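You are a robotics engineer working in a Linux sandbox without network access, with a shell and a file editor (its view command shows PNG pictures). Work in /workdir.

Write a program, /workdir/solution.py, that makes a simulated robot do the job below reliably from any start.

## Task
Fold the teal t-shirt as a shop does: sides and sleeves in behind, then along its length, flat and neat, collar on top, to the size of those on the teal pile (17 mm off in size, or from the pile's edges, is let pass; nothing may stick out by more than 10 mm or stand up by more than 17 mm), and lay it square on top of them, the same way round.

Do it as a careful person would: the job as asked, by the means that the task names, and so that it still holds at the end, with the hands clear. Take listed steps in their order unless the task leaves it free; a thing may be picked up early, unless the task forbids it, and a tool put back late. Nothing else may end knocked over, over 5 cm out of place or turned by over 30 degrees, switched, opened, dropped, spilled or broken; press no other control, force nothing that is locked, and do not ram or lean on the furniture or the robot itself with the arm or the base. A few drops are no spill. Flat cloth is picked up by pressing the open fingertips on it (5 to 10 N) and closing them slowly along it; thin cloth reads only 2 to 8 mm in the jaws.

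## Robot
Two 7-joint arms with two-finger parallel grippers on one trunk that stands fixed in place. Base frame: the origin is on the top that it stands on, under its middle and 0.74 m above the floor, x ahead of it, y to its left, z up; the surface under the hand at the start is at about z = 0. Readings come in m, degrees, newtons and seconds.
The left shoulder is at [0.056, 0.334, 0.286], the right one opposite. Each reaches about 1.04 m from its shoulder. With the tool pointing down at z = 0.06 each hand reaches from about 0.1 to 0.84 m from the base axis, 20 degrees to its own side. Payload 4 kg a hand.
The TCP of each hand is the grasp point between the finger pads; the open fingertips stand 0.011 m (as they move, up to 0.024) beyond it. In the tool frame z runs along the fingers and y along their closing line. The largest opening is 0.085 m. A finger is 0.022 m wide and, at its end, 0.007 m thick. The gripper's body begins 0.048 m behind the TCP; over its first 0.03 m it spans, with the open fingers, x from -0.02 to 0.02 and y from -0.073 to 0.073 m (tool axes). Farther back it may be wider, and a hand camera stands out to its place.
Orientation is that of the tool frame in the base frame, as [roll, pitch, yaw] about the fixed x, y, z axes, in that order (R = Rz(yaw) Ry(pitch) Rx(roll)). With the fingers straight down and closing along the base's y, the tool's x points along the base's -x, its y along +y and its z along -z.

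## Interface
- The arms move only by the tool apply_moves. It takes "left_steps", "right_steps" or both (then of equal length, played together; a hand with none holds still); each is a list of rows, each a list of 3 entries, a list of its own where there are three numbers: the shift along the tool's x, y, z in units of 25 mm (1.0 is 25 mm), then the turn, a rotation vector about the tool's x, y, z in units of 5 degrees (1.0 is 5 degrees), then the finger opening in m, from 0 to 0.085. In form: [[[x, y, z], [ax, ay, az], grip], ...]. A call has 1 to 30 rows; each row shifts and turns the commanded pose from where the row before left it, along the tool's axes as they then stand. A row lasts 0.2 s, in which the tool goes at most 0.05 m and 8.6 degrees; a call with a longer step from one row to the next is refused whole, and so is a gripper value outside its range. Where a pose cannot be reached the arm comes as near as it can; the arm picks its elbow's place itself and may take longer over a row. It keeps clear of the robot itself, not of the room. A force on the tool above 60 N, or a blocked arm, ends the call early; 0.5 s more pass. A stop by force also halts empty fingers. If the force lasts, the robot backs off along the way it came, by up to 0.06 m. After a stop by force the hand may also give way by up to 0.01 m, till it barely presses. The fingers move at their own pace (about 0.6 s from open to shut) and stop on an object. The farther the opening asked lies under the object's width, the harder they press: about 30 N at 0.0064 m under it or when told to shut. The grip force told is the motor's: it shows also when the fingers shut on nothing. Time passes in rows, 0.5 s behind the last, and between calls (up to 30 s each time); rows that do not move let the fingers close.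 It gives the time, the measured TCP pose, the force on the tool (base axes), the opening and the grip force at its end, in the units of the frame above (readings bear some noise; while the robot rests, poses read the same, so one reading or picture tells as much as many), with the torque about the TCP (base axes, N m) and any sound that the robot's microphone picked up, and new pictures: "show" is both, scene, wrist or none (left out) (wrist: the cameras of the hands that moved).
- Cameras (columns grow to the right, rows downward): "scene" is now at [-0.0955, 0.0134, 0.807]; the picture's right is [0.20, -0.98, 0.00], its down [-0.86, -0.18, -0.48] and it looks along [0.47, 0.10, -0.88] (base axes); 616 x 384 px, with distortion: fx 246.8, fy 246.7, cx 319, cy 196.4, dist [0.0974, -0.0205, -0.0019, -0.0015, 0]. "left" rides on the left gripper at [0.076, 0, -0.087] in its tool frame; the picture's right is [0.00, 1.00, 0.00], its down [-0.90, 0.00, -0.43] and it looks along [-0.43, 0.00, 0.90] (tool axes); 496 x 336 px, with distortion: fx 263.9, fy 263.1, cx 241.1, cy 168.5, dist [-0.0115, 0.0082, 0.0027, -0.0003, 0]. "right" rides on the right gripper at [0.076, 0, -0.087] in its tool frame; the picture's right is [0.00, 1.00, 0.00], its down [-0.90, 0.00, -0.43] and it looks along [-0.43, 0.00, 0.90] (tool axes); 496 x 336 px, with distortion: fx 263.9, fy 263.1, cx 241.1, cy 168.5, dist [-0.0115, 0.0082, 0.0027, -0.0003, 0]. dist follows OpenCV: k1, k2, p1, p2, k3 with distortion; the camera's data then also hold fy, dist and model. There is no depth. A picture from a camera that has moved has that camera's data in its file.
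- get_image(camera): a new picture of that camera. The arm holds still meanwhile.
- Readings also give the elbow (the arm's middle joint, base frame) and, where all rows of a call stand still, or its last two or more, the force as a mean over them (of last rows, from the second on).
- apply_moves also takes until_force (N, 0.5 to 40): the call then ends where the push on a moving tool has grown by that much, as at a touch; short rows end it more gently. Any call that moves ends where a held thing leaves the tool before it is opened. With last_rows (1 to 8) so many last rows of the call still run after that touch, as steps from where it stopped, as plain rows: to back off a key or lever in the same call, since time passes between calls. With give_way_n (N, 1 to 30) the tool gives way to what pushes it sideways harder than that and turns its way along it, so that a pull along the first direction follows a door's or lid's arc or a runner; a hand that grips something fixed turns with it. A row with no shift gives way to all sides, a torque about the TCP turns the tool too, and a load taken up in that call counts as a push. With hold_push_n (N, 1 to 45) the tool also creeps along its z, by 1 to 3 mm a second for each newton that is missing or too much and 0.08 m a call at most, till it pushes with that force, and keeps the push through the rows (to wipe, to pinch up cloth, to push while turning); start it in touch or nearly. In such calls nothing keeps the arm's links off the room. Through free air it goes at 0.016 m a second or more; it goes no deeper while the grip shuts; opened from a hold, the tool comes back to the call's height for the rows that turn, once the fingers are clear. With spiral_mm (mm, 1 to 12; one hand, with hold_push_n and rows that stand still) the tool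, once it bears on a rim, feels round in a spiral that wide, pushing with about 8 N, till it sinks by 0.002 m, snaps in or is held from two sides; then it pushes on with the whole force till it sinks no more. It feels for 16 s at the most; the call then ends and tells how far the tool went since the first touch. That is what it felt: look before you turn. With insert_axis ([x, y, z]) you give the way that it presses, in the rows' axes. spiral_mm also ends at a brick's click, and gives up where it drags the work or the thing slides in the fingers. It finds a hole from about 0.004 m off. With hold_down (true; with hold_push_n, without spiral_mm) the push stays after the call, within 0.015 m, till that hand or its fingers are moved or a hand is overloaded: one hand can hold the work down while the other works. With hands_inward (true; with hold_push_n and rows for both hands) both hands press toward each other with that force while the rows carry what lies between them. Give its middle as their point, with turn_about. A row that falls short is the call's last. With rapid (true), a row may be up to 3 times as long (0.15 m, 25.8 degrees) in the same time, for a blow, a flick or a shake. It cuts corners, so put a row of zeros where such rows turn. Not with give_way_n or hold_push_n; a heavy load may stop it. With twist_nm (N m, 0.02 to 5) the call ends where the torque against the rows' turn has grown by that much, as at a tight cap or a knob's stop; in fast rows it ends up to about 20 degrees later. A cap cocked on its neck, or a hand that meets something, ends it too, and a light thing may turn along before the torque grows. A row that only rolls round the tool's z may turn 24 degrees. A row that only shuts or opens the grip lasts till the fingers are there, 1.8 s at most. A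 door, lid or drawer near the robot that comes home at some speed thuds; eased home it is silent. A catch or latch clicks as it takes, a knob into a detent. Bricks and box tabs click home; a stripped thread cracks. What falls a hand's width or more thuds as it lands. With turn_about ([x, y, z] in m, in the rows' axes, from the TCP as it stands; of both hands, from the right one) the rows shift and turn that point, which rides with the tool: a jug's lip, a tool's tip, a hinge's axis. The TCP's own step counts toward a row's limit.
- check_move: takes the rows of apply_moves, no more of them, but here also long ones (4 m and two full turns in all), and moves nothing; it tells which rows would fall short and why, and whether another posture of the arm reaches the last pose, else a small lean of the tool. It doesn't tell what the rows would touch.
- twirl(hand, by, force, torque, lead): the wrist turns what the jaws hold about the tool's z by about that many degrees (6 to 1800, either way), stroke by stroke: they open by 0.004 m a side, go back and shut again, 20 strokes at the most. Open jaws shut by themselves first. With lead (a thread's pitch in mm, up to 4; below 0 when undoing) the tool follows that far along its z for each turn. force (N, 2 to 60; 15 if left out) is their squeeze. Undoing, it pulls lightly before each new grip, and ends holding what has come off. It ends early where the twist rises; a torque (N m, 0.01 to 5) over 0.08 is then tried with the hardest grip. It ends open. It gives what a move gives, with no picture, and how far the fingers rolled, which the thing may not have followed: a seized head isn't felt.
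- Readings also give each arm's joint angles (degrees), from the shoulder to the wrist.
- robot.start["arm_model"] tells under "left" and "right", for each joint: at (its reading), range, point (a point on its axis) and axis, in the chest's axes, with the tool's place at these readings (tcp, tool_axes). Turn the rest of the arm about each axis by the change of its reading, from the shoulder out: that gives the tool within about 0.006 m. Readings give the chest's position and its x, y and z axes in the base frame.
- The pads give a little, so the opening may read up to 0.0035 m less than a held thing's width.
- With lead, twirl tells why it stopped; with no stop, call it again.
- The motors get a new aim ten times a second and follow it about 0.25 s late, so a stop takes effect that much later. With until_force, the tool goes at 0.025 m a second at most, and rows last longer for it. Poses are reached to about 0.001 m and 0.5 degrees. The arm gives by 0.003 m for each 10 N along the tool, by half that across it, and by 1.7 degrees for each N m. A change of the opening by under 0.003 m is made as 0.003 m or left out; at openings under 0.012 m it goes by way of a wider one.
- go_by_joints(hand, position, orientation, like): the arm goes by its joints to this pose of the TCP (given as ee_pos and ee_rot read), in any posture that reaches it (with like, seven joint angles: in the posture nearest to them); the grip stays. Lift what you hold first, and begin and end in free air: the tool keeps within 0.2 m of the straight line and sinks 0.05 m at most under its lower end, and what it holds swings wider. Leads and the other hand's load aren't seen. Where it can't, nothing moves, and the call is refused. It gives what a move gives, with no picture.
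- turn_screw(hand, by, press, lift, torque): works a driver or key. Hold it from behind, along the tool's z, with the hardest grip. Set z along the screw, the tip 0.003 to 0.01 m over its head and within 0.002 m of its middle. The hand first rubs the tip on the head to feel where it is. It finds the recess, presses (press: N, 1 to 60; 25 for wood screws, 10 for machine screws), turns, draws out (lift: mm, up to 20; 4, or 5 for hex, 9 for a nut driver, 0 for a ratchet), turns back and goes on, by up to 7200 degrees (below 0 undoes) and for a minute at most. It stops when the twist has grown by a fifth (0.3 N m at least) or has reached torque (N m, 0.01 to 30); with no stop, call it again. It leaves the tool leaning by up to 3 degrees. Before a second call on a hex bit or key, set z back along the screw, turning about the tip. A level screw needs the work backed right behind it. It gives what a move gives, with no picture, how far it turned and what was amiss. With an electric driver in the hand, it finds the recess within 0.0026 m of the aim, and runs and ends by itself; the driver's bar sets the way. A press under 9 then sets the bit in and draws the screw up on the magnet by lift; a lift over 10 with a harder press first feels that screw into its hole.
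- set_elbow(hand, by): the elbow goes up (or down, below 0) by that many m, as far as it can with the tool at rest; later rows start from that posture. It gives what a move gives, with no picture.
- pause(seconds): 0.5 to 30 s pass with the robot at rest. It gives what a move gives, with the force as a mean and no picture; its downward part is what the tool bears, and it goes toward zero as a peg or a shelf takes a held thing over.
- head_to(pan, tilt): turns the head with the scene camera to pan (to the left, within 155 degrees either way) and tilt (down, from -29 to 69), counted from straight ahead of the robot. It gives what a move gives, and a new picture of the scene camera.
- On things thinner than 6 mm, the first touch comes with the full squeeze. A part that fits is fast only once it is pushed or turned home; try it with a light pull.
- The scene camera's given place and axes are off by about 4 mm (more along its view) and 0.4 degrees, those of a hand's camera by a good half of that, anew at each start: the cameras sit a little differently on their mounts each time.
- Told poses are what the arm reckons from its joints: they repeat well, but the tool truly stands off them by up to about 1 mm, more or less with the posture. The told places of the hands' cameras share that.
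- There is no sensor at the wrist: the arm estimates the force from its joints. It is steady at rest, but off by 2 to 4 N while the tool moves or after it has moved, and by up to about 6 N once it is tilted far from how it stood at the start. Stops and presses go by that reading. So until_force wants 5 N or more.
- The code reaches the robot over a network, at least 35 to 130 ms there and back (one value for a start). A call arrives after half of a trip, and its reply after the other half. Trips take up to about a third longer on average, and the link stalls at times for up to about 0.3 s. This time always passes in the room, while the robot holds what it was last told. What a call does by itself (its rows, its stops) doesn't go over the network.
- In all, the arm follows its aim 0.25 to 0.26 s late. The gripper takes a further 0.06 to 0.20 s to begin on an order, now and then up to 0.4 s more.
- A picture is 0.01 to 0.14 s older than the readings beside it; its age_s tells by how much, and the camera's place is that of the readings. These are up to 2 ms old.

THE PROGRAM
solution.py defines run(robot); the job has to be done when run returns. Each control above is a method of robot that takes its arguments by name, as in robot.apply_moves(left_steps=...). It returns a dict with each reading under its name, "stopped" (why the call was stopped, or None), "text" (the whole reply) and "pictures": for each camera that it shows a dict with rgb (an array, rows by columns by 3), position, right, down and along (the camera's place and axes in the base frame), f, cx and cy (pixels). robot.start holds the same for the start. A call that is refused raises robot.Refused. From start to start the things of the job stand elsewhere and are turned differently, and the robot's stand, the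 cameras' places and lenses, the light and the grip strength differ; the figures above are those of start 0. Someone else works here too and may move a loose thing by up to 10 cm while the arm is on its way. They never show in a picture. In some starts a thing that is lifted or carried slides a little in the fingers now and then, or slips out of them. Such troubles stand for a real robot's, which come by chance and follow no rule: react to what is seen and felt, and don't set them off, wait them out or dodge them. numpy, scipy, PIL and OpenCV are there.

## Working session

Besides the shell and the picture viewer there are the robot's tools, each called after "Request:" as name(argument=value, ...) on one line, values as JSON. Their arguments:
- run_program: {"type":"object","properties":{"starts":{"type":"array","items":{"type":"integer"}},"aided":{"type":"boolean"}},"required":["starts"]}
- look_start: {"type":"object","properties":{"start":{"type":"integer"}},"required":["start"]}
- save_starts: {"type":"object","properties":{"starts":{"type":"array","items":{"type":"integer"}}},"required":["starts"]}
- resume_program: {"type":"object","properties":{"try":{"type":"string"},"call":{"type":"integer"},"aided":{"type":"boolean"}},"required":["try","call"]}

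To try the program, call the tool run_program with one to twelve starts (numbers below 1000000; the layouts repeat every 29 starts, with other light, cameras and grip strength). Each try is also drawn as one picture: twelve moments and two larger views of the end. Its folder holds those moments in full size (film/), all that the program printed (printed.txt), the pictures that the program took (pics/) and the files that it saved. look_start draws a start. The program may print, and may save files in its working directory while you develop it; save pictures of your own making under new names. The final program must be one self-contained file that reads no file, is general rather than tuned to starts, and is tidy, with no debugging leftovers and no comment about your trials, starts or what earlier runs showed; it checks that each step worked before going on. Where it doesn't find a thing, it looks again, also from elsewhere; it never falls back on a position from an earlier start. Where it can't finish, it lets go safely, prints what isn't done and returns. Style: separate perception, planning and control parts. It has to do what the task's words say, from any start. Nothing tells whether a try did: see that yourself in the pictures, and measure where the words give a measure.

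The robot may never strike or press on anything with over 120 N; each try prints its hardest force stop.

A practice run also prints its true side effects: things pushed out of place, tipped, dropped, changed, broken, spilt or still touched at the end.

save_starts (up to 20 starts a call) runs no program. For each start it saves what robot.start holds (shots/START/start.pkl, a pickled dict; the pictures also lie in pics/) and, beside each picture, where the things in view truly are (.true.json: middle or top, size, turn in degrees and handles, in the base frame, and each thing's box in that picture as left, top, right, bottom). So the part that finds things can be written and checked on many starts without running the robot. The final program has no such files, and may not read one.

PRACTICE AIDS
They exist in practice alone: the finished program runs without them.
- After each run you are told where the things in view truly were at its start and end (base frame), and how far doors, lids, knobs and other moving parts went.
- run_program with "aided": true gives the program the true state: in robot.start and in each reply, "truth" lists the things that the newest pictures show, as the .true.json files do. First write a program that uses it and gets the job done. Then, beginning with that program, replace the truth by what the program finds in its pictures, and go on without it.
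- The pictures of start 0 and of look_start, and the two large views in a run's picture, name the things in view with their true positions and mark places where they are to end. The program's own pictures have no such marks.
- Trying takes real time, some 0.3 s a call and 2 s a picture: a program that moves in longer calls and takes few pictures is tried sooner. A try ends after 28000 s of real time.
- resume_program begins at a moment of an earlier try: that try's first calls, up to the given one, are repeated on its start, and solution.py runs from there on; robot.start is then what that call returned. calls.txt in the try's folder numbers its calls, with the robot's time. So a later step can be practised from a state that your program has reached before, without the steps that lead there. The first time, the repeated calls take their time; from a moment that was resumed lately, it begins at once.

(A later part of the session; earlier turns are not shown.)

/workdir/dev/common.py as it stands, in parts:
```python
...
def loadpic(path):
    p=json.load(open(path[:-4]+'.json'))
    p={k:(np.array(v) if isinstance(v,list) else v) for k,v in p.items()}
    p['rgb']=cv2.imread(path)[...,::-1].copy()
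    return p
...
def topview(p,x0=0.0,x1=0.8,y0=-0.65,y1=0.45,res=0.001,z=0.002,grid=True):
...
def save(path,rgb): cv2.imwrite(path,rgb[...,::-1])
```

```bash
cd /workdir; cat > dev/lib0.py <<'E'
import numpy as np, time
from scipy.spatial.transform import Rotation as Rot, Slerp
HANDS=('left','right')
def down(yaw_deg=0.0):
    """tool down; yaw 0: closing along y, camera toward the robot"""
    return Rot.from_euler('z',yaw_deg,degrees=True).as_matrix()@np.diag([-1.,1.,-1.])
class Ctl:
    def __init__(s,robot):
        s.r=robot; s.last=robot.start; s.grip={h:(0.085 if s.last[h+'_finger_gap']>0.08 else 0.0 if s.last[h+'_finger_gap']<0.012 else s.last[h+'_finger_gap']) for h in HANDS}; s.t0=time.time()
    def pos(s,h): return np.array(s.last[h+'_ee_pos'],float)
    def rot(s,h): return Rot.from_euler('xyz',s.last[h+'_ee_rot'],degrees=True).as_matrix()
    def log(s,tag=''):
        l=s.last
        print(f"[{time.time()-s.t0:5.0f}] t={l['t']:.1f} {tag} stop={l['stopped']}",*[f"\n     {h[0]} p={l[h+'_ee_pos']} r={l[h+'_ee_rot']} F={l[h+'_ft_force']} gap={l[h+'_finger_gap']} gf={l[h+'_gripper_force']}" for h in HANDS])
    def play(s,paths,show=None,tag='',**kw):
        rows={}
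        for h,path in paths.items():
            p,R=s.pos(h),s.rot(h); rr=[]
            for q,Q,g in path:
                rr.append([(R.T@(q-p)/0.025).tolist(),(Rot.from_matrix(R.T@Q).as_rotvec(degrees=True)/5).tolist(),float(g)])
                p,R=q,Q
            rows[h]=rr; s.grip[h]=path[-1][2]
        n=len(next(iter(rows.values())))
        for i in range(0,n,30):
            a={h+'_steps':r[i:i+30] for h,r in rows.items()}
            if show and i+30>=n: a['show']=show
            s.last=s.r.apply_moves(**a,**kw)
            if s.last['stopped']: break
        s.log(tag)
        return s.last
    def move(s,goals,step=0.04,turn=8.0,**kw):
        """goals: hand -> list of (p,R,g) waypoints, None keeps"""
        cur={h:(s.pos(h),s.rot(h),s.grip[h]) for h in goals}
        goals={h:(g if isinstance(g,list) else [g]) for h,g in goals.items()}
        paths={h:[] for h in goals}
        for k in range(len(next(iter(goals.values())))):
            nxt={h:tuple(c if w is None else (np.array(w,float) if i<2 else w) for i,(c,w) in enumerate(zip(cur[h],goals[h][k]))) for h in goals}
            n=1
            for h in goals:
                n=max(n,int(np.ceil(np.linalg.norm(nxt[h][0]-cur[h][0])/step)),int(np.ceil(np.degrees(Rot.from_matrix(cur[h][1].T@nxt[h][1]).magnitude())/turn)))
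            for h in goals:
                rv=Rot.from_matrix(cur[h][1].T@nxt[h][1]).as_rotvec()
                for i in range(1,n+1):
                    paths[h].append((cur[h][0]+(nxt[h][0]-cur[h][0])*i/n,cur[h][1]@Rot.from_rotvec(rv*i/n).as_matrix(),nxt[h][2]))
            cur=nxt
        return s.play(paths,**kw)
    def still(s,hands,grips,**kw):
        for h in hands: s.grip[h]=grips[-1]
        s.last=s.r.apply_moves(**{h+'_steps':[[[0,0,0],[0,0,0],float(g)] for g in grips] for h in hands},**{k:v for k,v in kw.items() if k!='tag'})
        s.log(kw.get('tag','')); return s.last
E
cat dev/lib0.py > solution.py; cat >> solution.py <<'E'
def run(robot):
    c=Ctl(robot)
    yc=0.017; yf=yc-0.0945
    A=np.array([0.215,yf,0]); B=np.array([0.585,yf,0]); Z=np.array([0,0,1.])
    R=down(0)
    c.move({'left':(A+0.15*Z,R,0.04),'right':(B+0.15*Z,R,0.04)},show='both',tag='above')
    c.move({'left':(A+0.032*Z,R,0.04),'right':(B+0.032*Z,R,0.04)},tag='near')
    c.still(HANDS,[0.04]*3,hold_push_n=7,tag='press')
    print(c.last['text'])
    c.still(HANDS,list(np.linspace(0.036,0,10))+[0,0],hold_push_n=7,tag='close',show='both')
    print(c.last['text'])
    Y=np.array([0,1.,0])
    c.move({'left':(A+0.10*Z+0.08*Y,R,0),'right':(B+0.10*Z+0.08*Y,R,0)},step=0.025,tag='lift',show='both')
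    c.move({'left':(A+0.20*Z+0.18*Y,R,0),'right':(B+0.20*Z+0.18*Y,R,0)},step=0.025,tag='lift',show='both')
    c.move({'left':(A+0.11*Z+0.085*Y,R,0),'right':(B+0.11*Z+0.085*Y,R,0)},step=0.02,tag='lay',show='both')
    c.move({'left':(A+0.035*Z,R,0),'right':(B+0.035*Z,R,0)},step=0.02,tag='lay',show='both')
    c.still(HANDS,[0.015,0.03,0.03],tag='open')
    c.move({'left':(A+0.2*Z,R,0.04),'right':(B+0.2*Z,R,0.04)},show='both',tag='above')
    c.move({'left':((0.4,0.3,0.3),R,0.085),'right':((0.45,-0.25,0.3),R,0.085)},show='both',tag='away')
E
```

```text
(no output)
```

Request:
run_program(starts=[6], aided=true)

```text
start 6: the program ran to its end; ended at 29 s after 11 calls; force stops 0; side effects: none; picture: runs/004_start6/film.png
truly, at the start (base frame, m): teal t-shirt middle [0.384, 0.017, 0.002], its own corners (two of the hem, then the upper outer ends) [[0.615, -0.15, 0.002], [0.616, 0.183, 0.002], [0.27, 0.269, 0.003], [0.269, -0.235, 0.003]], the middle of its top edge [0.181, 0.017, 0.002], 100% lying open; folded teal t-shirt middle [0.383, -0.374, 0.031], turned 94.0 degrees; dye lot cards box middle [0.565, 0.385, 0.03], turned -90.0 degrees; folded teal t-shirt middle [0.371, -0.38, 0.01], turned 91.0 degrees; purple shade leaf middle [0.386, 0.495, 0.016], turned -91.0 degrees; orange shade leaf middle [0.312, 0.495, 0.016], turned -89.0 degrees; leaf rest middle [0.275, 0.495, 0.007], turned -90.0 degrees; blue shade leaf middle [0.238, 0.495, 0.016], turned -93.0 degrees
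truly, at the end (base frame, m): teal t-shirt middle [0.384, 0.029, 0.005], its own corners (two of the hem, then the upper outer ends) [[0.615, -0.034, 0.002], [0.617, 0.16, 0.003], [0.271, 0.251, 0.002], [0.28, 0.039, 0.001]], the middle of its top edge [0.183, -0.001, 0.002], 78% lying open; folded teal t-shirt middle [0.383, -0.374, 0.031], turned 94.0 degrees; folded teal t-shirt middle [0.371, -0.38, 0.01], turned 91.0 degrees; dye lot cards box middle [0.565, 0.385, 0.03], turned -90.0 degrees; purple shade leaf middle [0.386, 0.495, 0.016], turned -91.0 degrees; orange shade leaf middle [0.312, 0.495, 0.016], turned -89.0 degrees; leaf rest middle [0.275, 0.495, 0.007], turned -90.0 degrees; blue shade leaf middle [0.238, 0.495, 0.016], turned -93.0 degrees
, 7.1] gap=0.0032 gf=40.8
t: 15.3
left_ee_pos: [0.2162, -0.0772, 0.0263]
left_ee_rot: [-179.8, 0.1, 179.8]
left_ft_force: [1.5, 0.8, 7.0]
left_mean force: [0.95, 0.67, 6.84]
left_torque: [-0.24, 0.14, 0.19]
left_finger_gap: 0.0037
left_gripper_force: 13.9
left_joint angles: [48.7, 45.3, -30.4, 107.7, 36.8, 37.0, 78.1]
left_elbow: [0.2599, 0.1109, 0.5842]
right_ee_pos: [0.5863, -0.0763, 0.0267]
right_ee_rot: [179.8, 0.0, 179.9]
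right_ft_force: [-1.5, 0.4, 7.1]
right_mean force: [-1.43, 0.24, 7.07]
right_torque: [-0.05, -0.13, 0.02]
right_finger_gap: 0.0032
right_gripper_force: 40.8
right_joint angles: [6.4, 61.0, -40.0, 74.1, 40.7, 59.1, 127.5]
right_elbow: [0.424, -0.2959, 0.493]
left joints allow a turn about the tool's z of: [120.0, -330.0]
right joints allow a turn about the tool's z of: [350.0, -60.0]
chest position: [0.0, 0.0001, 0.2857]
chest axes: [[1.0, 0.0, 0.0002], [0.0, 1.0, 0.0], [-0.0002, 0.0, 1.0]]
head pan, tilt: [-2.2, 60.1]
[   60] t=17.0 lift stop=None 
     l p=[0.2142, 0.0025, 0.0986] r=[-179.7, 0.1, 179.9] F=[1.1, 0.5, 1.2] gap=0.0037 gf=13.2 
     r p=[0.5831, 0.0015, 0.0958] r=[-180.0, -0.2, 179.9] F=[0.2, 0.3, 0.6] gap=0.0032 gf=41.2
[   69] t=18.8 lift stop=None 
     l p=[0.2151, 0.102, 0.2003] r=[179.7, -0.1, 179.9] F=[1.1, 0.4, 0.8] gap=0.0037 gf=13.6 
     r p=[0.5844, 0.1032, 0.2003] r=[-179.8, 0.1, -179.7] F=[-0.9, 0.5, -0.1] gap=0.0032 gf=41.0
[   81] t=20.9 lay stop=None 
     l p=[0.2152, 0.0076, 0.1099] r=[179.7, -0.4, -180.0] F=[1.5, -1.7, 0.8] gap=0.0037 gf=13.3 
     r p=[0.5849, 0.0071, 0.11] r=[-180.0, 0.1, 179.9] F=[-0.6, 0.0, -0.4] gap=0.0032 gf=40.5
[   92] t=22.9 lay stop=None 
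     l p=[0.2154, -0.0773, 0.0353] r=[179.9, 0.3, -179.9] F=[0.5, 0.2, 1.0] gap=0.0037 gf=14.1 
     r p=[0.5849, -0.0771, 0.035] r=[180.0, 0.1, -179.7] F=[-1.2, 0.7, 1.4] gap=0.0032 gf=40.3
[   99] t=24.5 open stop=None 
     l p=[0.2157, -0.0772, 0.0355] r=[179.9, 0.3, -179.8] F=[0.2, -0.1, 1.0] gap=0.0299 gf=0.0 
     r p=[0.585, -0.0773, 0.035] r=[180.0, 0.1, -179.8] F=[-0.9, 0.3, 1.2] gap=0.0304 gf=0.1
[  105] t=26.2 above stop=None 
     l p=[0.2146, -0.0767, 0.1994] r=[-179.8, 0.0, -179.9] F=[0.3, -1.2, 0.9] gap=0.04 gf=0.2 
     r p=[0.5855, -0.0777, 0.2] r=[179.9, -0.1, -179.8] F=[0.0, 1.2, 0.2] gap=0.0405 gf=0.0
[  108] t=29.1 away stop=None 
     l p=[0.4015, 0.3009, 0.3006] r=[-179.7, 0.1, -179.9] F=[0.6, 0.2, 1.2] gap=0.0851 gf=0.1 
     r p=[0.4498, -0.2486, 0.3003] r=[180.0, -0.1, 179.9] F=[-0.8, 0.0, 0.6] gap=0.0851 gf=0.0
```

```bash
cd /workdir; ls -R runs/004_start6 | head -70; head -50 runs/004_start6/printed.txt | cut -c1-200; cat runs/004_start6/calls.txt | cut -c1-200
```

```text
runs/004_start6:
calls.txt
film
film.png
pics
printed.txt
solution.py

runs/004_start6/film:
00_0s.png
01_3s.png
02_15s.png
03_15s.png
04_17s.png
05_19s.png
06_21s.png
07_23s.png
08_26s.png
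09_26s.png
10_29s.png
11_29s.png

runs/004_start6/pics:
000_left.json
000_left.png
000_right.json
000_right.png
000_scene.json
000_scene.png
001_left.json
001_left.png
001_right.json
001_right.png
001_scene.json
001_scene.png
004_left.json
004_left.png
004_right.json
004_right.png
004_scene.json
004_scene.png
005_left.json
005_left.png
005_right.json
005_right.png
005_scene.json
005_scene.png
006_left.json
006_left.png
006_right.json
006_right.png
006_scene.json
006_scene.png
007_left.json
007_left.png
007_right.json
007_right.png
007_scene.json
007_scene.png
008_left.json
008_left.png
008_right.json
008_right.png
008_scene.json
008_scene.png
010_left.json
010_left.png
010_right.json
010_right.png
010_scene.json
[    3] t=2.7 above stop=None 
     l p=[0.2142, -0.0781, 0.15] r=[179.9, 0.0, -179.8] F=[0.8, -0.6, 1.1] gap=0.0396 gf=0.0 
     r p=[0.5849, -0.0777, 0.1493] r=[-180.0, 0.1, 179.9] F=[-1.3, -0.7, 1.5] gap=0.04 gf=0.0
[    4] t=3.9 near stop=None 
     l p=[0.215, -0.0764, 0.0321] r=[-180.0, -0.3, 179.7] F=[0.3, 0.6, 2.9] gap=0.0396 gf=0.1 
     r p=[0.5856, -0.0767, 0.0329] r=[-180.0, 0.2, 179.9] F=[-0.2, 0.4, 0.7] gap=0.04 gf=0.0
[    7] t=5.1 press stop=None 
     l p=[0.2154, -0.0766, 0.0296] r=[-179.9, -0.2, 179.7] F=[0.2, 0.3, 3.0] gap=0.0396 gf=0.1 
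     r p=[0.5843, -0.0773, 0.0259] r=[-180.0, 0.1, 179.9] F=[-0.1, -0.5, 1.7] gap=0.04 gf=0.1
t: 5.1
left_ee_pos: [0.2154, -0.0766, 0.0296]
left_ee_rot: [-179.9, -0.2, 179.7]
left_ft_force: [0.2, 0.3, 3.0]
left_mean force: [0.27, 0.21, 2.93]
left_torque: [-0.14, 0.0, 0.05]
left_finger_gap: 0.0396
left_gripper_force: 0.1
left_joint angles: [48.2, 45.0, -31.0, 107.6, 36.3, 37.5, 78.8]
left_elbow: [0.2619, 0.1139, 0.586]
right_ee_pos: [0.5843, -0.0773, 0.0259]
right_ee_rot: [-180.0, 0.1, 179.9]
right_ft_force: [-0.1, -0.5, 1.7]
right_mean force: [-0.28, 0.02, 1.47]
right_torque: [0.06, -0.05, -0.05]
right_finger_gap: 0.04
right_gripper_force: 0.1
right_joint angles: [6.4, 60.8, -39.8, 74.8, 41.0, 58.6, 127.1]
right_elbow: [0.4239, -0.296, 0.495]
left joints allow a turn about the tool's z of: [120.0, -330.0]
right joints allow a turn about the tool's z of: [350.0, -60.0]
chest position: [0.0, 0.0001, 0.2857]
chest axes: [[1.0, 0.0, 0.0], [0.0, 1.0, 0.0], [0.0, 0.0, 1.0]]
head pan, tilt: [-2.2, 60.1]
[   51] t=15.3 close stop=None 
     l p=[0.2162, -0.0772, 0.0263] r=[-179.8, 0.1, 179.8] F=[1.5, 0.8, 7.0] gap=0.0037 gf=13.9 
     r p=[0.5863, -0.0763, 0.0267] r=[179.8, 0.0, 179.9] F=[-1.5, 0.4, 7.1] gap=0.0032 gf=40.8
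t: 15.3
left_ee_pos: [0.2162, -0.0772, 0.0263]
left_ee_rot: [-179.8, 0.1, 179.8]
left_ft_force: [1.5, 0.8, 7.0]
left_mean force: [0.95, 0.67, 6.84]
left_torque: [-0.24, 0.14, 0.19]
left_finger_gap: 0.0037
left_gripper_force: 13.9
left_joint angles: [48.7, 45.3, -30.4, 107.7, 36.8, 37.0, 78.1]
left_elbow: [0.2599, 0.1109, 0.5842]
right_ee_pos: [0.5863, -0.0763, 0.0267]
right_ee_rot: [179.8, 0.0, 179.9]
right_ft_force: [-1.5, 0.4, 7.1]
right_mean force: [-1.43, 0.24, 7.07]
1 2.7 s apply_moves
2 3.9 s apply_moves
3 5.1 s apply_moves
4 15.3 s apply_moves
5 17.0 s apply_moves
6 18.8 s apply_moves
7 20.9 s apply_moves
8 22.9 s apply_moves
9 24.5 s apply_moves
10 26.2 s apply_moves
11 29.1 s apply_moves
```

View /workdir/runs/004_start6/film.png

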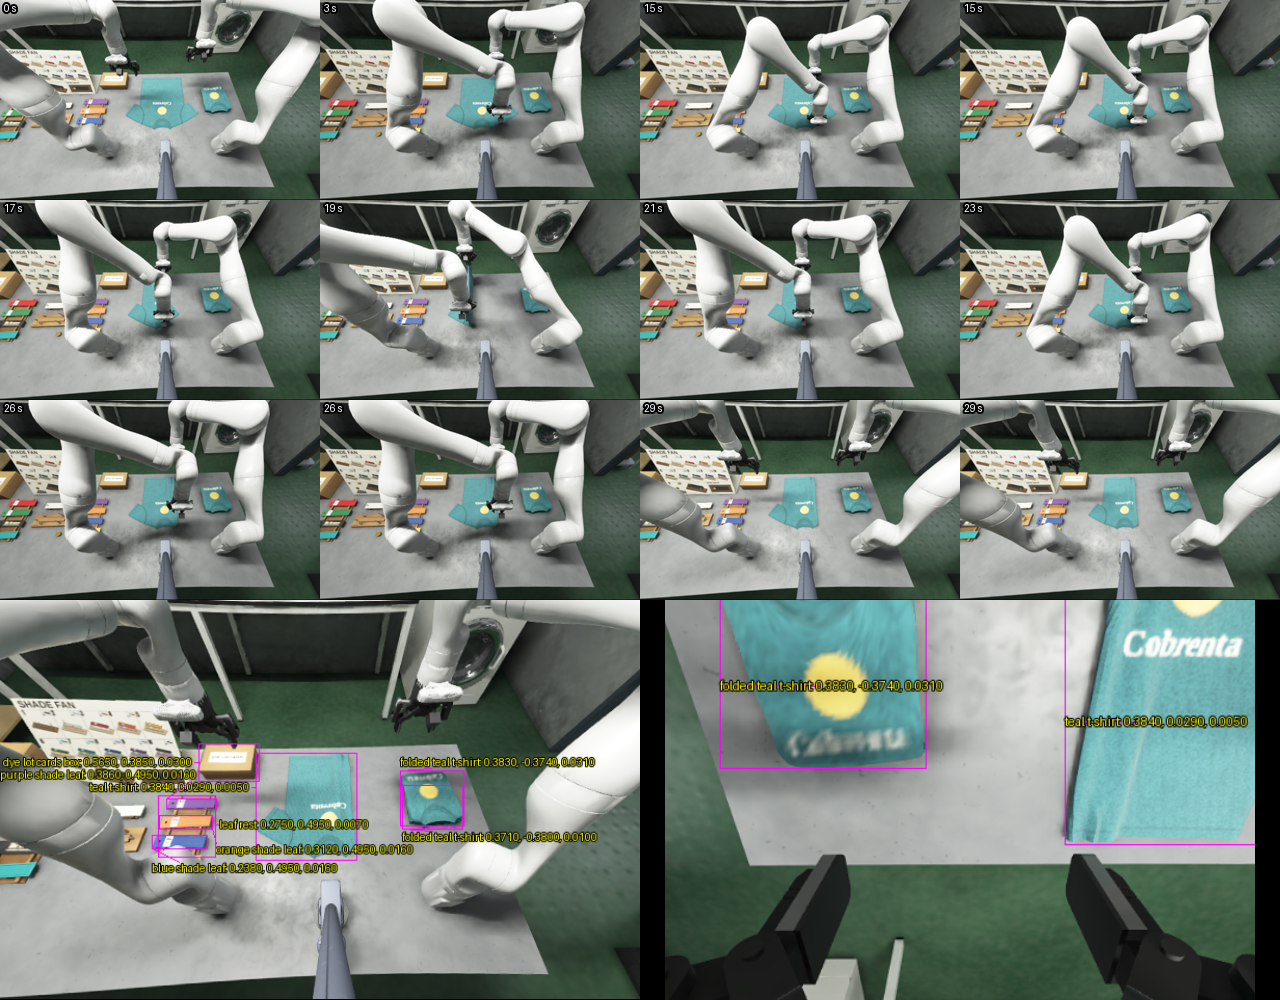

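```bash
cd /workdir; cat > dev/mont.py <<'E'
import sys; sys.path.insert(0,'/workdir/dev')
from common import *
run=sys.argv[1]; names=sys.argv[3:]; cols=int(sys.argv[2])
ims=[]
for n in names:
    if n.startswith('T'):
        n=n[1:]; z=0.004
        if '@' in n: n,z=n.split('@'); z=float(z)
        im=topview(loadpic(f'{run}/pics/{n}.png'),x0=0.08,x1=0.72,y0=-0.55,y1=0.3,res=0.0014,z=z)
    else:
        im=cv2.imread(f'{run}/pics/{n}.png')[...,::-1].copy()
    cv2.putText(im,n,(5,im.shape[0]-8),0,0.5,(255,255,0),1); ims.append(im)
H=max(i.shape[0] for i in ims); W=max(i.shape[1] for i in ims)
ims=[np.pad(i,((0,H-i.shape[0]),(0,W-i.shape[1]),(0,0))) for i in ims]
while len(ims)%cols: ims.append(ims[0]*0)
save('/workdir/viz/m.png',np.vstack([np.hstack(ims[i:i+cols]) for i in range(0,len(ims),cols)]))
E
python3 dev/mont.py runs/004_start6 3 004_left 005_left 006_left 007_left 008_left 010_left 004_right 006_right 010_right
python3 -c "
import sys; sys.path.insert(0,'dev')
from common import *
save('viz/a.png',np.hstack([topview(loadpic('runs/004_start6/pics/011_'+c+'.png'),x0=0.1,x1=0.7,y0=-0.15,y1=0.3,z=0.005) for c in ('scene','right')]))
"
```

```text
(no output)
```

View /workdir/viz/m.png

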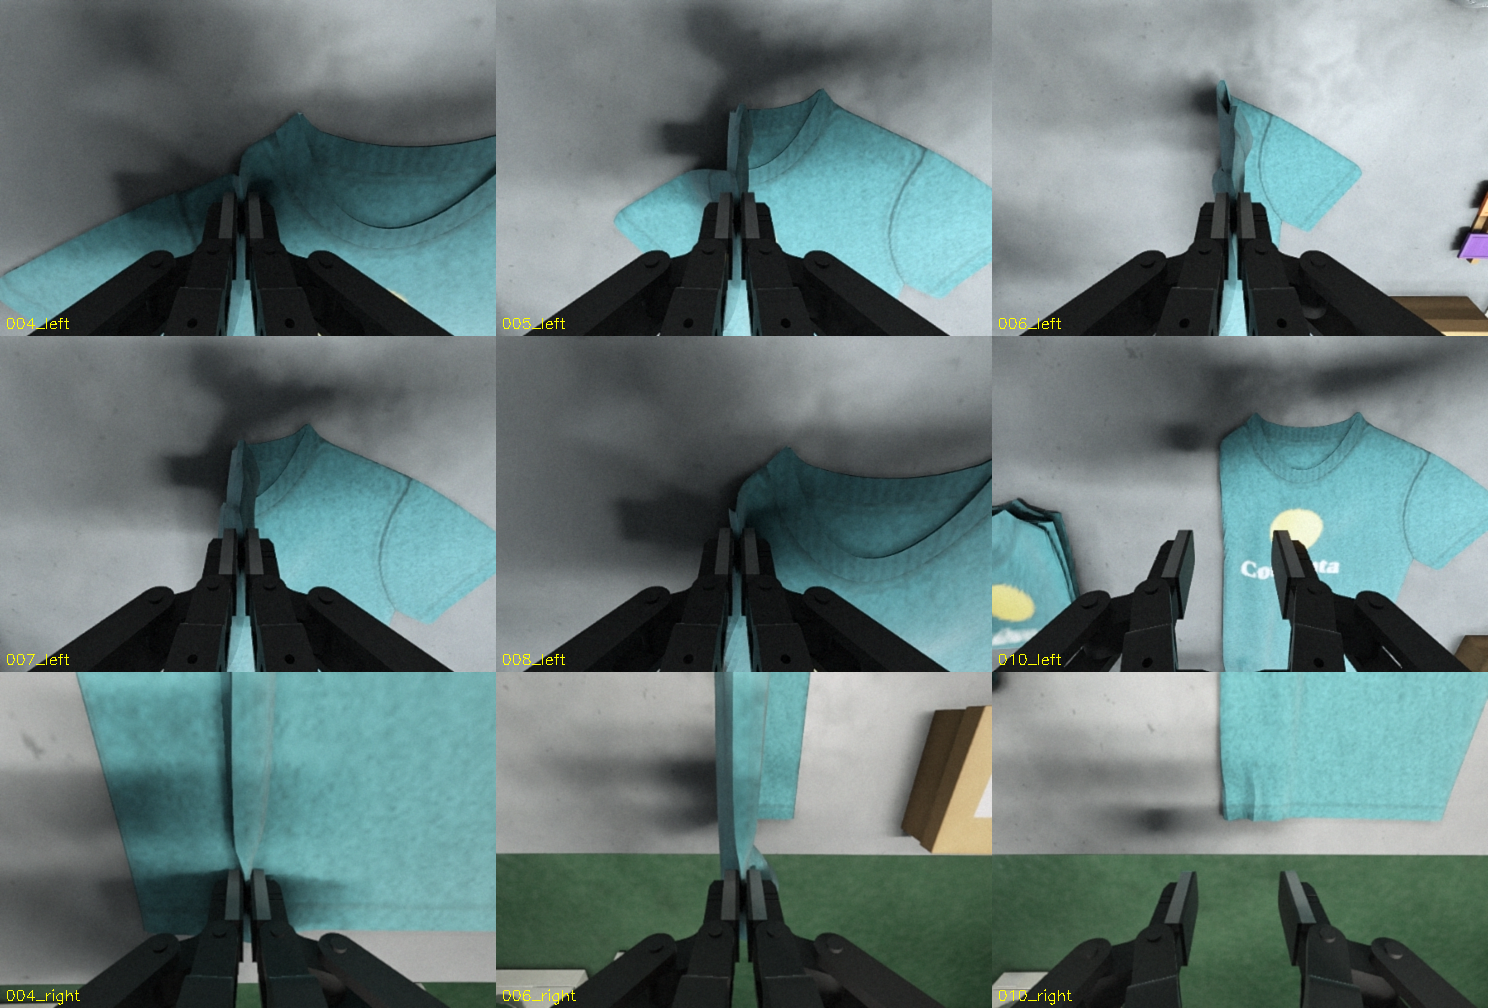

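View /workdir/viz/a.png

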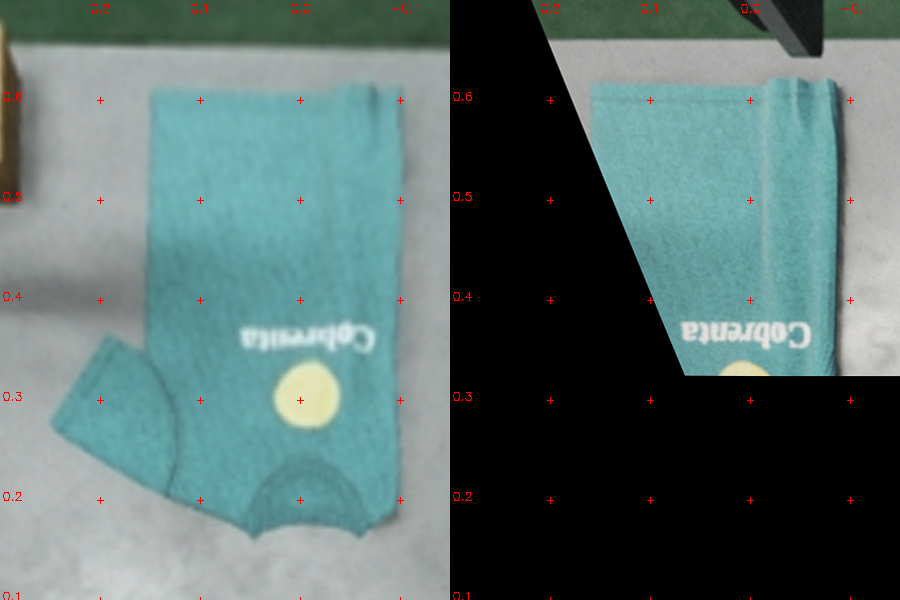

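```bash
cd /workdir; python3 - <<'E'
s=open('dev/lib0.py').read()
s=s.replace('''        print(f"[{time''','''        tr=[t for t in (l.get('truth') or []) if isinstance(t,dict) and t.get('name')=='teal t-shirt']
        if tr and l.get('pictures'): print('     TRUE',tr[0]['centre'],tr[0]['own_corners'],'neck',tr[0]['neck'],'top',tr[0]['top_z'],tr[0]['lies_open'])
        print(f"[{time''').replace('''F={l[h+'_ft_force']} gap''','''F={l[h+'_ft_force']} j7={l[h+'_joint angles'][6]} gap''')
s+='''
X=np.array([1.,0,0]); Y=np.array([0,1.,0]); Z=np.array([0,0,1.])
def roll(c,turns):
    """turn about base z by degrees"""
    n=int(np.ceil(max(abs(t) for t in turns.values())/20))
    c.play({h:[(c.pos(h),Rot.from_euler('z',t*i/n,degrees=True).as_matrix()@c.rot(h),c.grip[h]) for i in range(1,n+1)] for h,t in turns.items()},tag='roll')
def pinch(c,pts,Rs,op=0.04,z0=0.028,f=7):
    hs=list(pts)
    c.move({h:[(pts[h]+0.10*Z,Rs[h],op),(pts[h]+z0*Z,Rs[h],op)] for h in hs},tag='near')
    g=[op]*3+list(np.arange(op-0.006,0.011,-0.006))+[0,0,0]
    for h in hs: c.grip[h]=0
    c.last=c.r.apply_moves(**{h+'_steps':[[[0,0,0.001],[0,0,0],float(x)] for x in g] for h in hs},hold_push_n=f,show='wrist')
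    c.log('pinch')
'''
open('dev/lib0.py','w').write(s)
E
cat dev/lib0.py > solution.py; cat >> solution.py <<'E'
def side(c,pts,o):
    R=down(180)
    pinch(c,pts,{h:R for h in pts})
    T=0.024
    c.move({h:(p+(T+0.165)*Z-0.165*o,R,0) for h,p in pts.items()},step=0.03,tag='apex',show='wrist')
    c.move({h:[(p+(T+0.012)*Z,R,0),(p+(T+0.012)*Z+0.012*o,R,0)] for h,p in pts.items()},step=0.02,tag='lay',show='wrist')
    c.still(HANDS,[0.03],tag='open')
    c.move({h:(p+0.25*Z+0.012*o,R,0.085) for h,p in pts.items()},show='both',tag='above')
def run(robot):
    c=Ctl(robot)
    roll(c,{'left':180,'right':-180})
    yc=0.017; yf=yc-0.098
    side(c,{'left':np.array([0.215,yf,0]),'right':np.array([0.585,yf,0])},-Y)
    print(c.last.get('truth'))
    t=[t for t in c.last['truth'] if t['name']=='teal t-shirt'][0]
    y1=t['neck'][1]+0.098; y2=t['own_corners'][1][1]-0.1665+0.098
    R=down(180)
    c.move({'left':((0.4,0.3,0.25),R,0.04),'right':((0.4,-0.2,0.25),R,0.04)},tag='swap')
    side(c,{'right':np.array([0.215,y1,0]),'left':np.array([0.585,y2,0])},Y)
    c.move({'left':((0.5,0.15,0.35),R,0.085),'right':((0.5,-0.15,0.35),R,0.085)},show='both',tag='away')
E
```

```text
(no output)
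```

Request:
run_program(starts=[6], aided=true)

```text
start 6: the program ran to its end; ended at 43 s after 15 calls; force stops 0; side effects: none; picture: runs/005_start6/film.png
truly, at the start (base frame, m): teal t-shirt middle [0.384, 0.017, 0.002], its own corners (two of the hem, then the upper outer ends) [[0.615, -0.15, 0.002], [0.616, 0.183, 0.002], [0.27, 0.269, 0.003], [0.269, -0.235, 0.003]], the middle of its top edge [0.181, 0.017, 0.002], 100% lying open; folded teal t-shirt middle [0.383, -0.374, 0.031], turned 94.0 degrees; dye lot cards box middle [0.565, 0.385, 0.03], turned -90.0 degrees; folded teal t-shirt middle [0.371, -0.38, 0.01], turned 91.0 degrees; purple shade leaf middle [0.386, 0.495, 0.016], turned -91.0 degrees; orange shade leaf middle [0.312, 0.495, 0.016], turned -89.0 degrees; leaf rest middle [0.275, 0.495, 0.007], turned -90.0 degrees; blue shade leaf middle [0.238, 0.495, 0.016], turned -93.0 degrees
truly, at the end (base frame, m): teal t-shirt middle [0.382, 0.019, 0.004], its own corners (two of the hem, then the upper outer ends) [[0.612, -0.123, 0.002], [0.606, 0.1, 0.002], [0.265, 0.005, 0.001], [0.264, -0.203, 0.002]], the middle of its top edge [0.183, 0.051, 0.002], 81% lying open; dye lot cards box middle [0.565, 0.385, 0.03], turned -90.0 degrees; folded teal t-shirt middle [0.383, -0.374, 0.031], turned 94.0 degrees; folded teal t-shirt middle [0.371, -0.38, 0.01], turned 91.0 degrees
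96 gf=0.2
[   22] t=26.0 near stop=None 
     l p=[0.5856, 0.1135, 0.0284] r=[-179.9, -0.1, -0.1] F=[0.0, -1.1, 1.2] j7=0.3 gap=0.0405 gf=0.0 
     r p=[0.2137, 0.1136, 0.0285] r=[179.9, 0.1, -0.1] F=[-0.5, 0.8, 0.7] j7=-51.8 gap=0.0396 gf=0.0
     TRUE [0.384, 0.026, 0.003] [[0.614, -0.135, 0.002], [0.613, 0.158, 0.013], [0.265, 0.253, 0.003], [0.267, -0.217, 0.002]] neck [0.182, 0.037, 0.002] top 0.023 0.97
[   44] t=30.2 pinch stop=None 
     l p=[0.5867, 0.1129, 0.0266] r=[179.9, -0.3, -0.3] F=[0.0, -1.5, 7.2] j7=0.5 gap=0.0032 gf=41.0 
     r p=[0.2152, 0.115, 0.0263] r=[-179.9, 0.1, 0.2] F=[-0.2, -0.9, 6.3] j7=-51.4 gap=0.0032 gf=41.1
     TRUE [0.382, -0.066, 0.07] [[0.613, -0.134, 0.002], [0.608, -0.03, 0.114], [0.261, -0.027, 0.028], [0.267, -0.217, 0.002]] neck [0.182, -0.049, 0.084] top 0.178 0.36
[   55] t=32.6 apex stop=None 
     l p=[0.5839, -0.0498, 0.1852] r=[-179.8, 0.3, 0.3] F=[0.4, -0.5, 1.4] j7=-24.1 gap=0.0032 gf=40.8 
     r p=[0.2139, -0.0512, 0.1863] r=[180.0, 0.3, 0.2] F=[-1.8, 0.7, 0.1] j7=-52.6 gap=0.0032 gf=41.4
     TRUE [0.382, 0.018, 0.005] [[0.612, -0.123, 0.002], [0.606, 0.101, 0.002], [0.265, 0.005, 0.001], [0.264, -0.203, 0.002]] neck [0.183, 0.051, 0.002] top 0.027 0.8
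[   69] t=35.8 lay stop=None 
     l p=[0.5864, 0.1257, 0.0357] r=[179.6, -0.2, 0.1] F=[0.0, -0.9, 2.0] j7=1.2 gap=0.0032 gf=40.8 
     r p=[0.2162, 0.1262, 0.0353] r=[179.6, -0.2, -0.2] F=[-2.0, -0.3, 0.1] j7=-53.5 gap=0.0032 gf=40.9
[   73] t=37.0 open stop=None 
     l p=[0.5864, 0.1257, 0.0356] r=[179.7, -0.2, 0.1] F=[0.1, -0.7, 2.0] j7=1.2 gap=0.0304 gf=0.0 
     r p=[0.2162, 0.1264, 0.0357] r=[179.7, -0.2, -0.2] F=[-2.5, -0.3, 0.3] j7=-53.5 gap=0.0304 gf=0.0
     TRUE [0.382, 0.019, 0.004] [[0.612, -0.123, 0.002], [0.606, 0.1, 0.002], [0.265, 0.005, 0.001], [0.264, -0.203, 0.002]] neck [0.183, 0.051, 0.002] top 0.021 0.81
[   80] t=39.6 above stop=None 
     l p=[0.584, 0.1262, 0.2501] r=[-179.9, -0.3, -0.3] F=[0.7, -0.3, 0.8] j7=-11.4 gap=0.0851 gf=0.0 
     r p=[0.2148, 0.1259, 0.2502] r=[-180.0, -0.2, -0.2] F=[0.5, 0.9, 0.5] j7=-60.8 gap=0.0849 gf=0.1
     TRUE [0.382, 0.019, 0.004] [[0.612, -0.123, 0.002], [0.606, 0.1, 0.002], [0.265, 0.005, 0.001], [0.264, -0.203, 0.002]] neck [0.183, 0.051, 0.002] top 0.021 0.81
[   83] t=42.5 away stop=None 
     l p=[0.5014, 0.1502, 0.3494] r=[180.0, 0.2, 0.1] F=[1.5, -0.9, -0.1] j7=-14.4 gap=0.0851 gf=0.1 
     r p=[0.5013, -0.149, 0.3477] r=[-179.8, 0.0, 0.0] F=[-0.6, -0.4, 0.7] j7=-10.5 gap=0.0849 gf=0.2
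```

```bash
cd /workdir; head -24 runs/005_start6/printed.txt | cut -c1-220; ls runs/005_start6/pics | grep png | tr '\n' ' '
```

```text
[    2] t=3.1 roll stop=None 
     l p=[0.4121, 0.205, 0.2729] r=[179.9, -0.1, -0.1] F=[0.4, -0.8, 1.8] j7=13.5 gap=0.0851 gf=0.0 
     r p=[0.5037, -0.2029, 0.279] r=[-179.8, -0.3, -0.1] F=[-0.5, -1.0, 0.9] j7=21.1 gap=0.0851 gf=0.0
[    4] t=6.7 near stop=None 
     l p=[0.3034, 0.0494, 0.179] r=[-180.0, 0.2, 0.1] F=[0.2, 0.5, 1.1] j7=-3.3 gap=0.0405 gf=0.0 
     r p=[0.5519, -0.13, 0.1697] r=[179.8, 0.0, 0.1] F=[-1.7, -0.9, 0.9] j7=-5.0 gap=0.0396 gf=0.0
     TRUE [0.384, 0.017, 0.002] [[0.615, -0.15, 0.002], [0.616, 0.183, 0.002], [0.27, 0.269, 0.003], [0.269, -0.235, 0.003]] neck [0.181, 0.017, 0.002] top 0.008 1.0
[    7] t=10.3 pinch stop=None 
     l p=[0.304, 0.0493, 0.1617] r=[-180.0, 0.2, 0.1] F=[0.5, 0.8, 0.8] j7=-2.0 gap=0.0 gf=31.0 
     r p=[0.5516, -0.1307, 0.1426] r=[179.8, 0.4, 0.1] F=[-0.6, 0.8, 1.5] j7=-4.1 gap=0.0 gf=32.6
     TRUE [0.384, 0.017, 0.002] [[0.615, -0.15, 0.002], [0.616, 0.183, 0.002], [0.27, 0.269, 0.003], [0.269, -0.235, 0.003]] neck [0.181, 0.017, 0.002] top 0.008 1.0
[    9] t=12.5 apex stop=None 
     l p=[0.2151, 0.084, 0.189] r=[179.9, 0.2, 0.1] F=[0.2, -1.0, 1.3] j7=-9.9 gap=0.0 gf=31.0 
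     r p=[0.5855, 0.0834, 0.19] r=[180.0, -0.1, 0.0] F=[-0.6, -0.5, 0.6] j7=-29.3 gap=0.0 gf=32.8
     TRUE [0.384, 0.017, 0.002] [[0.615, -0.15, 0.002], [0.616, 0.183, 0.002], [0.27, 0.269, 0.003], [0.269, -0.235, 0.003]] neck [0.181, 0.017, 0.002] top 0.008 1.0
[   13] t=15.7 lay stop=None 
     l p=[0.215, -0.0927, 0.0348] r=[-179.6, -0.2, 0.0] F=[1.5, 0.4, 0.7] j7=-22.8 gap=0.0 gf=30.4 
     r p=[0.5839, -0.0928, 0.035] r=[-179.7, -0.1, 0.0] F=[-1.0, 1.2, 1.0] j7=-4.7 gap=0.0 gf=33.3
[   15] t=16.9 open stop=None 
     l p=[0.215, -0.0926, 0.0349] r=[-179.7, -0.3, 0.0] F=[1.4, 0.4, 0.7] j7=-22.7 gap=0.0299 gf=0.0 
     r p=[0.5846, -0.0917, 0.0351] r=[-179.8, -0.1, 0.0] F=[-1.1, 0.0, 1.6] j7=-4.8 gap=0.0299 gf=0.1
     TRUE [0.384, 0.017, 0.002] [[0.615, -0.15, 0.002], [0.616, 0.183, 0.002], [0.27, 0.269, 0.003], [0.269, -0.235, 0.003]] neck [0.181, 0.017, 0.002] top 0.008 1.0
[   17] t=18.9 above stop=None 
     l p=[0.2151, -0.0922, 0.2307] r=[179.8, -0.2, 0.1] F=[0.8, 0.7, 1.5] j7=-36.6 gap=0.0851 gf=0.1 
000_left.png 000_right.png 000_scene.png 004_left.png 004_right.png 005_left.png 005_right.png 007_left.png 007_right.png 009_left.png 009_right.png 009_scene.png 013_left.png 013_right.png 014_left.png 014_right.png 016_left.png 016_right.png 018_left.png 018_right.png 018_scene.png 019_left.png 019_right.png 019_scene.png 
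```

View /workdir/runs/005_start6/film.png

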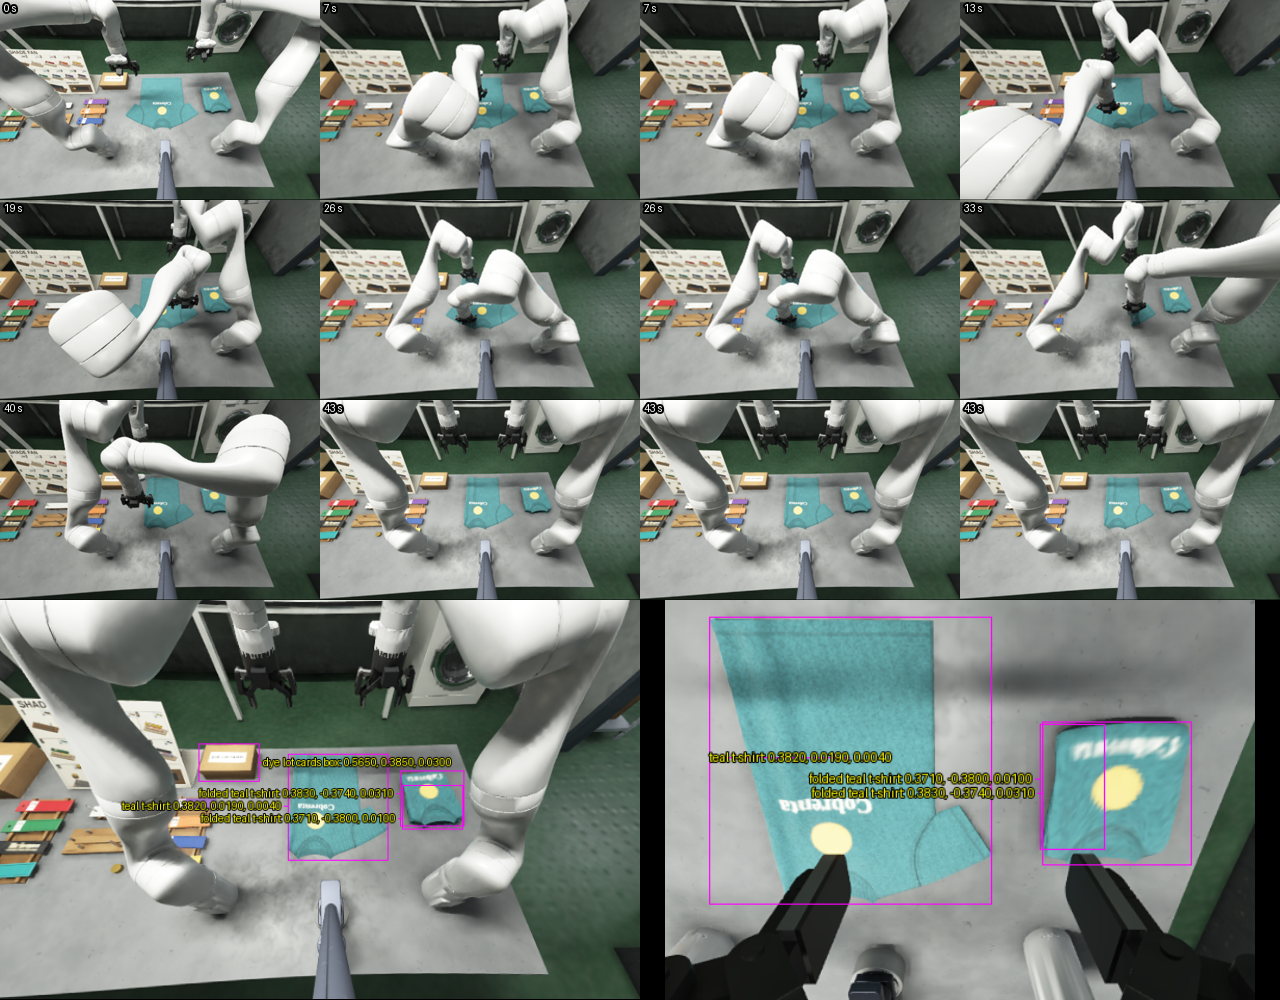

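```bash
cd /workdir; cat runs/005_start6/calls.txt | head -30;  python3 dev/mont.py runs/005_start6 3 013_left 014_left 016_left 013_right 014_right 016_right 018_left 018_right 019_left
```

```text
1 3.1 s apply_moves
2 6.7 s apply_moves
3 10.3 s apply_moves
4 12.5 s apply_moves
5 15.7 s apply_moves
6 16.9 s apply_moves
7 18.9 s apply_moves
8 21.7 s apply_moves
9 26.0 s apply_moves
10 30.2 s apply_moves
11 32.6 s apply_moves
12 35.8 s apply_moves
13 37.0 s apply_moves
14 39.6 s apply_moves
15 42.5 s apply_moves
```

View /workdir/viz/m.png

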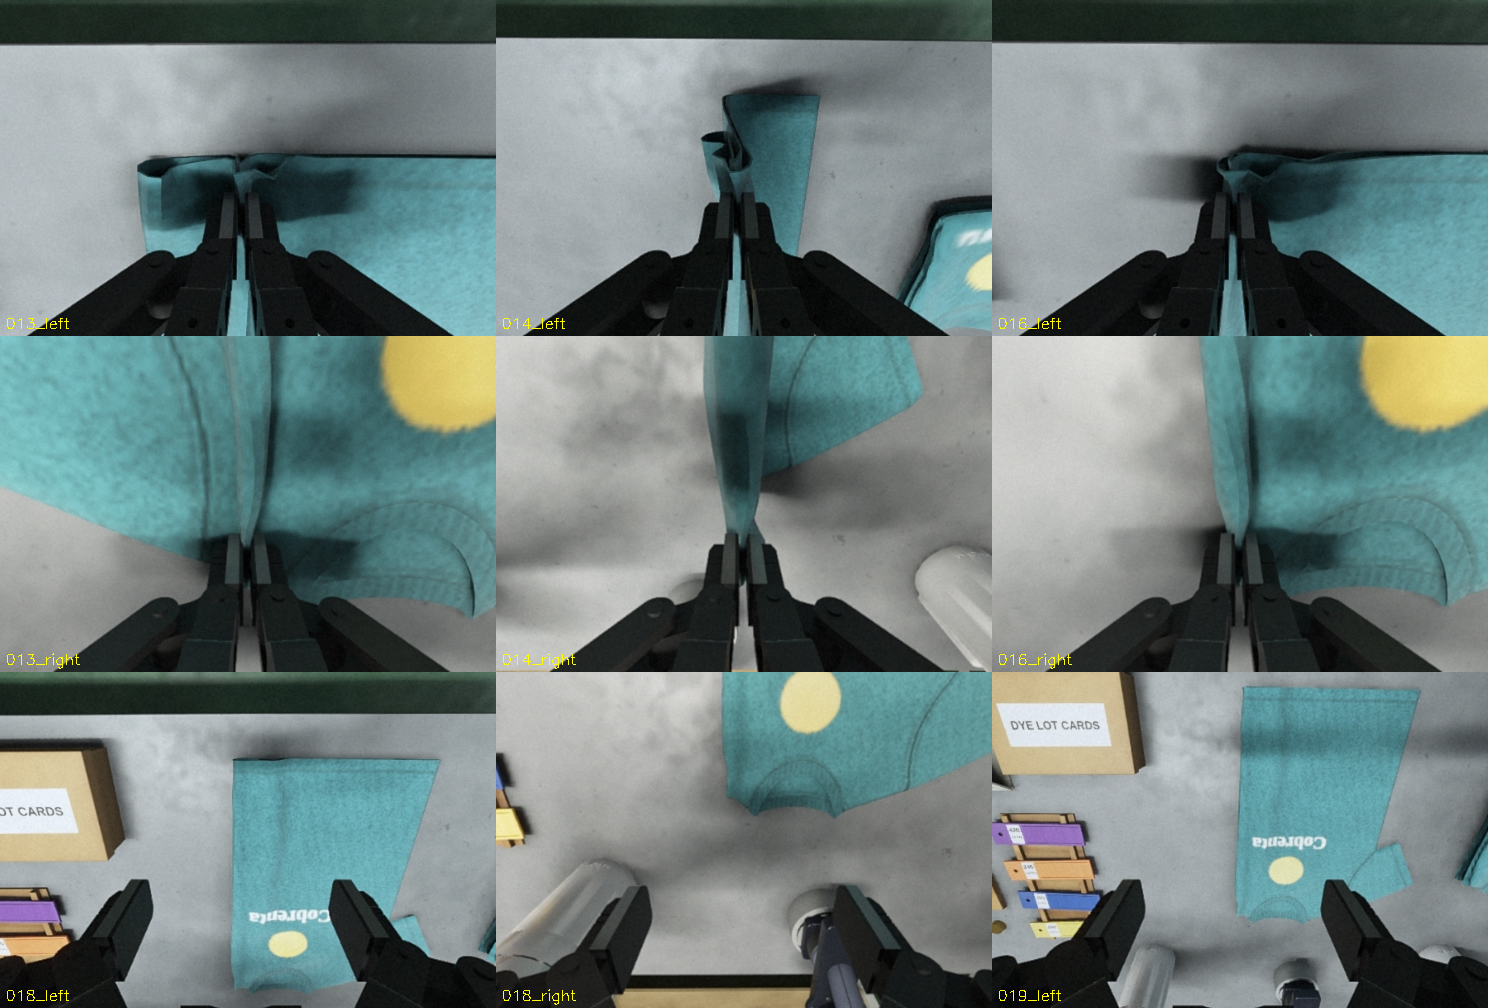

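```bash
cd /workdir; python3 - <<'E'
s=open('dev/lib0.py').read()
s=s.replace('''        s.log(tag)
        return s.last''','''        s.log(tag)
        for h,path in paths.items():
            if np.linalg.norm(s.pos(h)-path[-1][0])>0.012 and 'hold_push_n' not in kw:
                print('SHORT',h,[l for l in s.last['text'].split('\\n') if not l.startswith(('left_','right_','chest','head','t:'))],list(s.last.keys()))
                raise RuntimeError('short')
        return s.last''')
s+='''
T=0.024
def side(c,pts,o,op=0.04):
    R=down(180)
    pinch(c,pts,{h:R for h in pts},op=op)
    c.move({h:(p+(T+0.165)*Z-0.165*o,R,0) for h,p in pts.items()},step=0.03,tag='apex',show='wrist')
    c.move({h:[(p+(T+0.012)*Z,R,0),(p+(T+0.012)*Z+0.012*o,R,0)] for h,p in pts.items()},step=0.02,tag='lay',show='wrist')
    c.still(HANDS,[0.03],tag='open')
    c.move({h:(p+0.25*Z+0.012*o,R,0.085) for h,p in pts.items()},show='both',tag='above')
'''
open('dev/lib0.py','w').write(s)
E
cat dev/lib0.py > solution.py; cat >> solution.py <<'E'
def run(robot):
    c=Ctl(robot)
    R=down(180)
    print(robot.check_move(left_steps=[[[0,8,4],[0,0,0],0.04],[[0,8,4],[0,0,0],0.04]]))
    print(robot.check_move(left_steps=[[[0,-8,4],[0,0,0],0.04],[[0,-8,4],[0,0,0],0.04]]))
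    c.move({'left':((0.585,0.15,0.25),R,0.04),'right':((0.25,-0.15,0.25),R,0.04)},tag='swap')
    side(c,{'right':np.array([0.215,-0.047,0]),'left':np.array([0.585,-0.0545,0])},-Y)
    c.move({'left':((0.5,0.15,0.35),R,0.085),'right':((0.5,-0.15,0.35),R,0.085)},show='both',tag='away')
E
```

```text
(no output)
```

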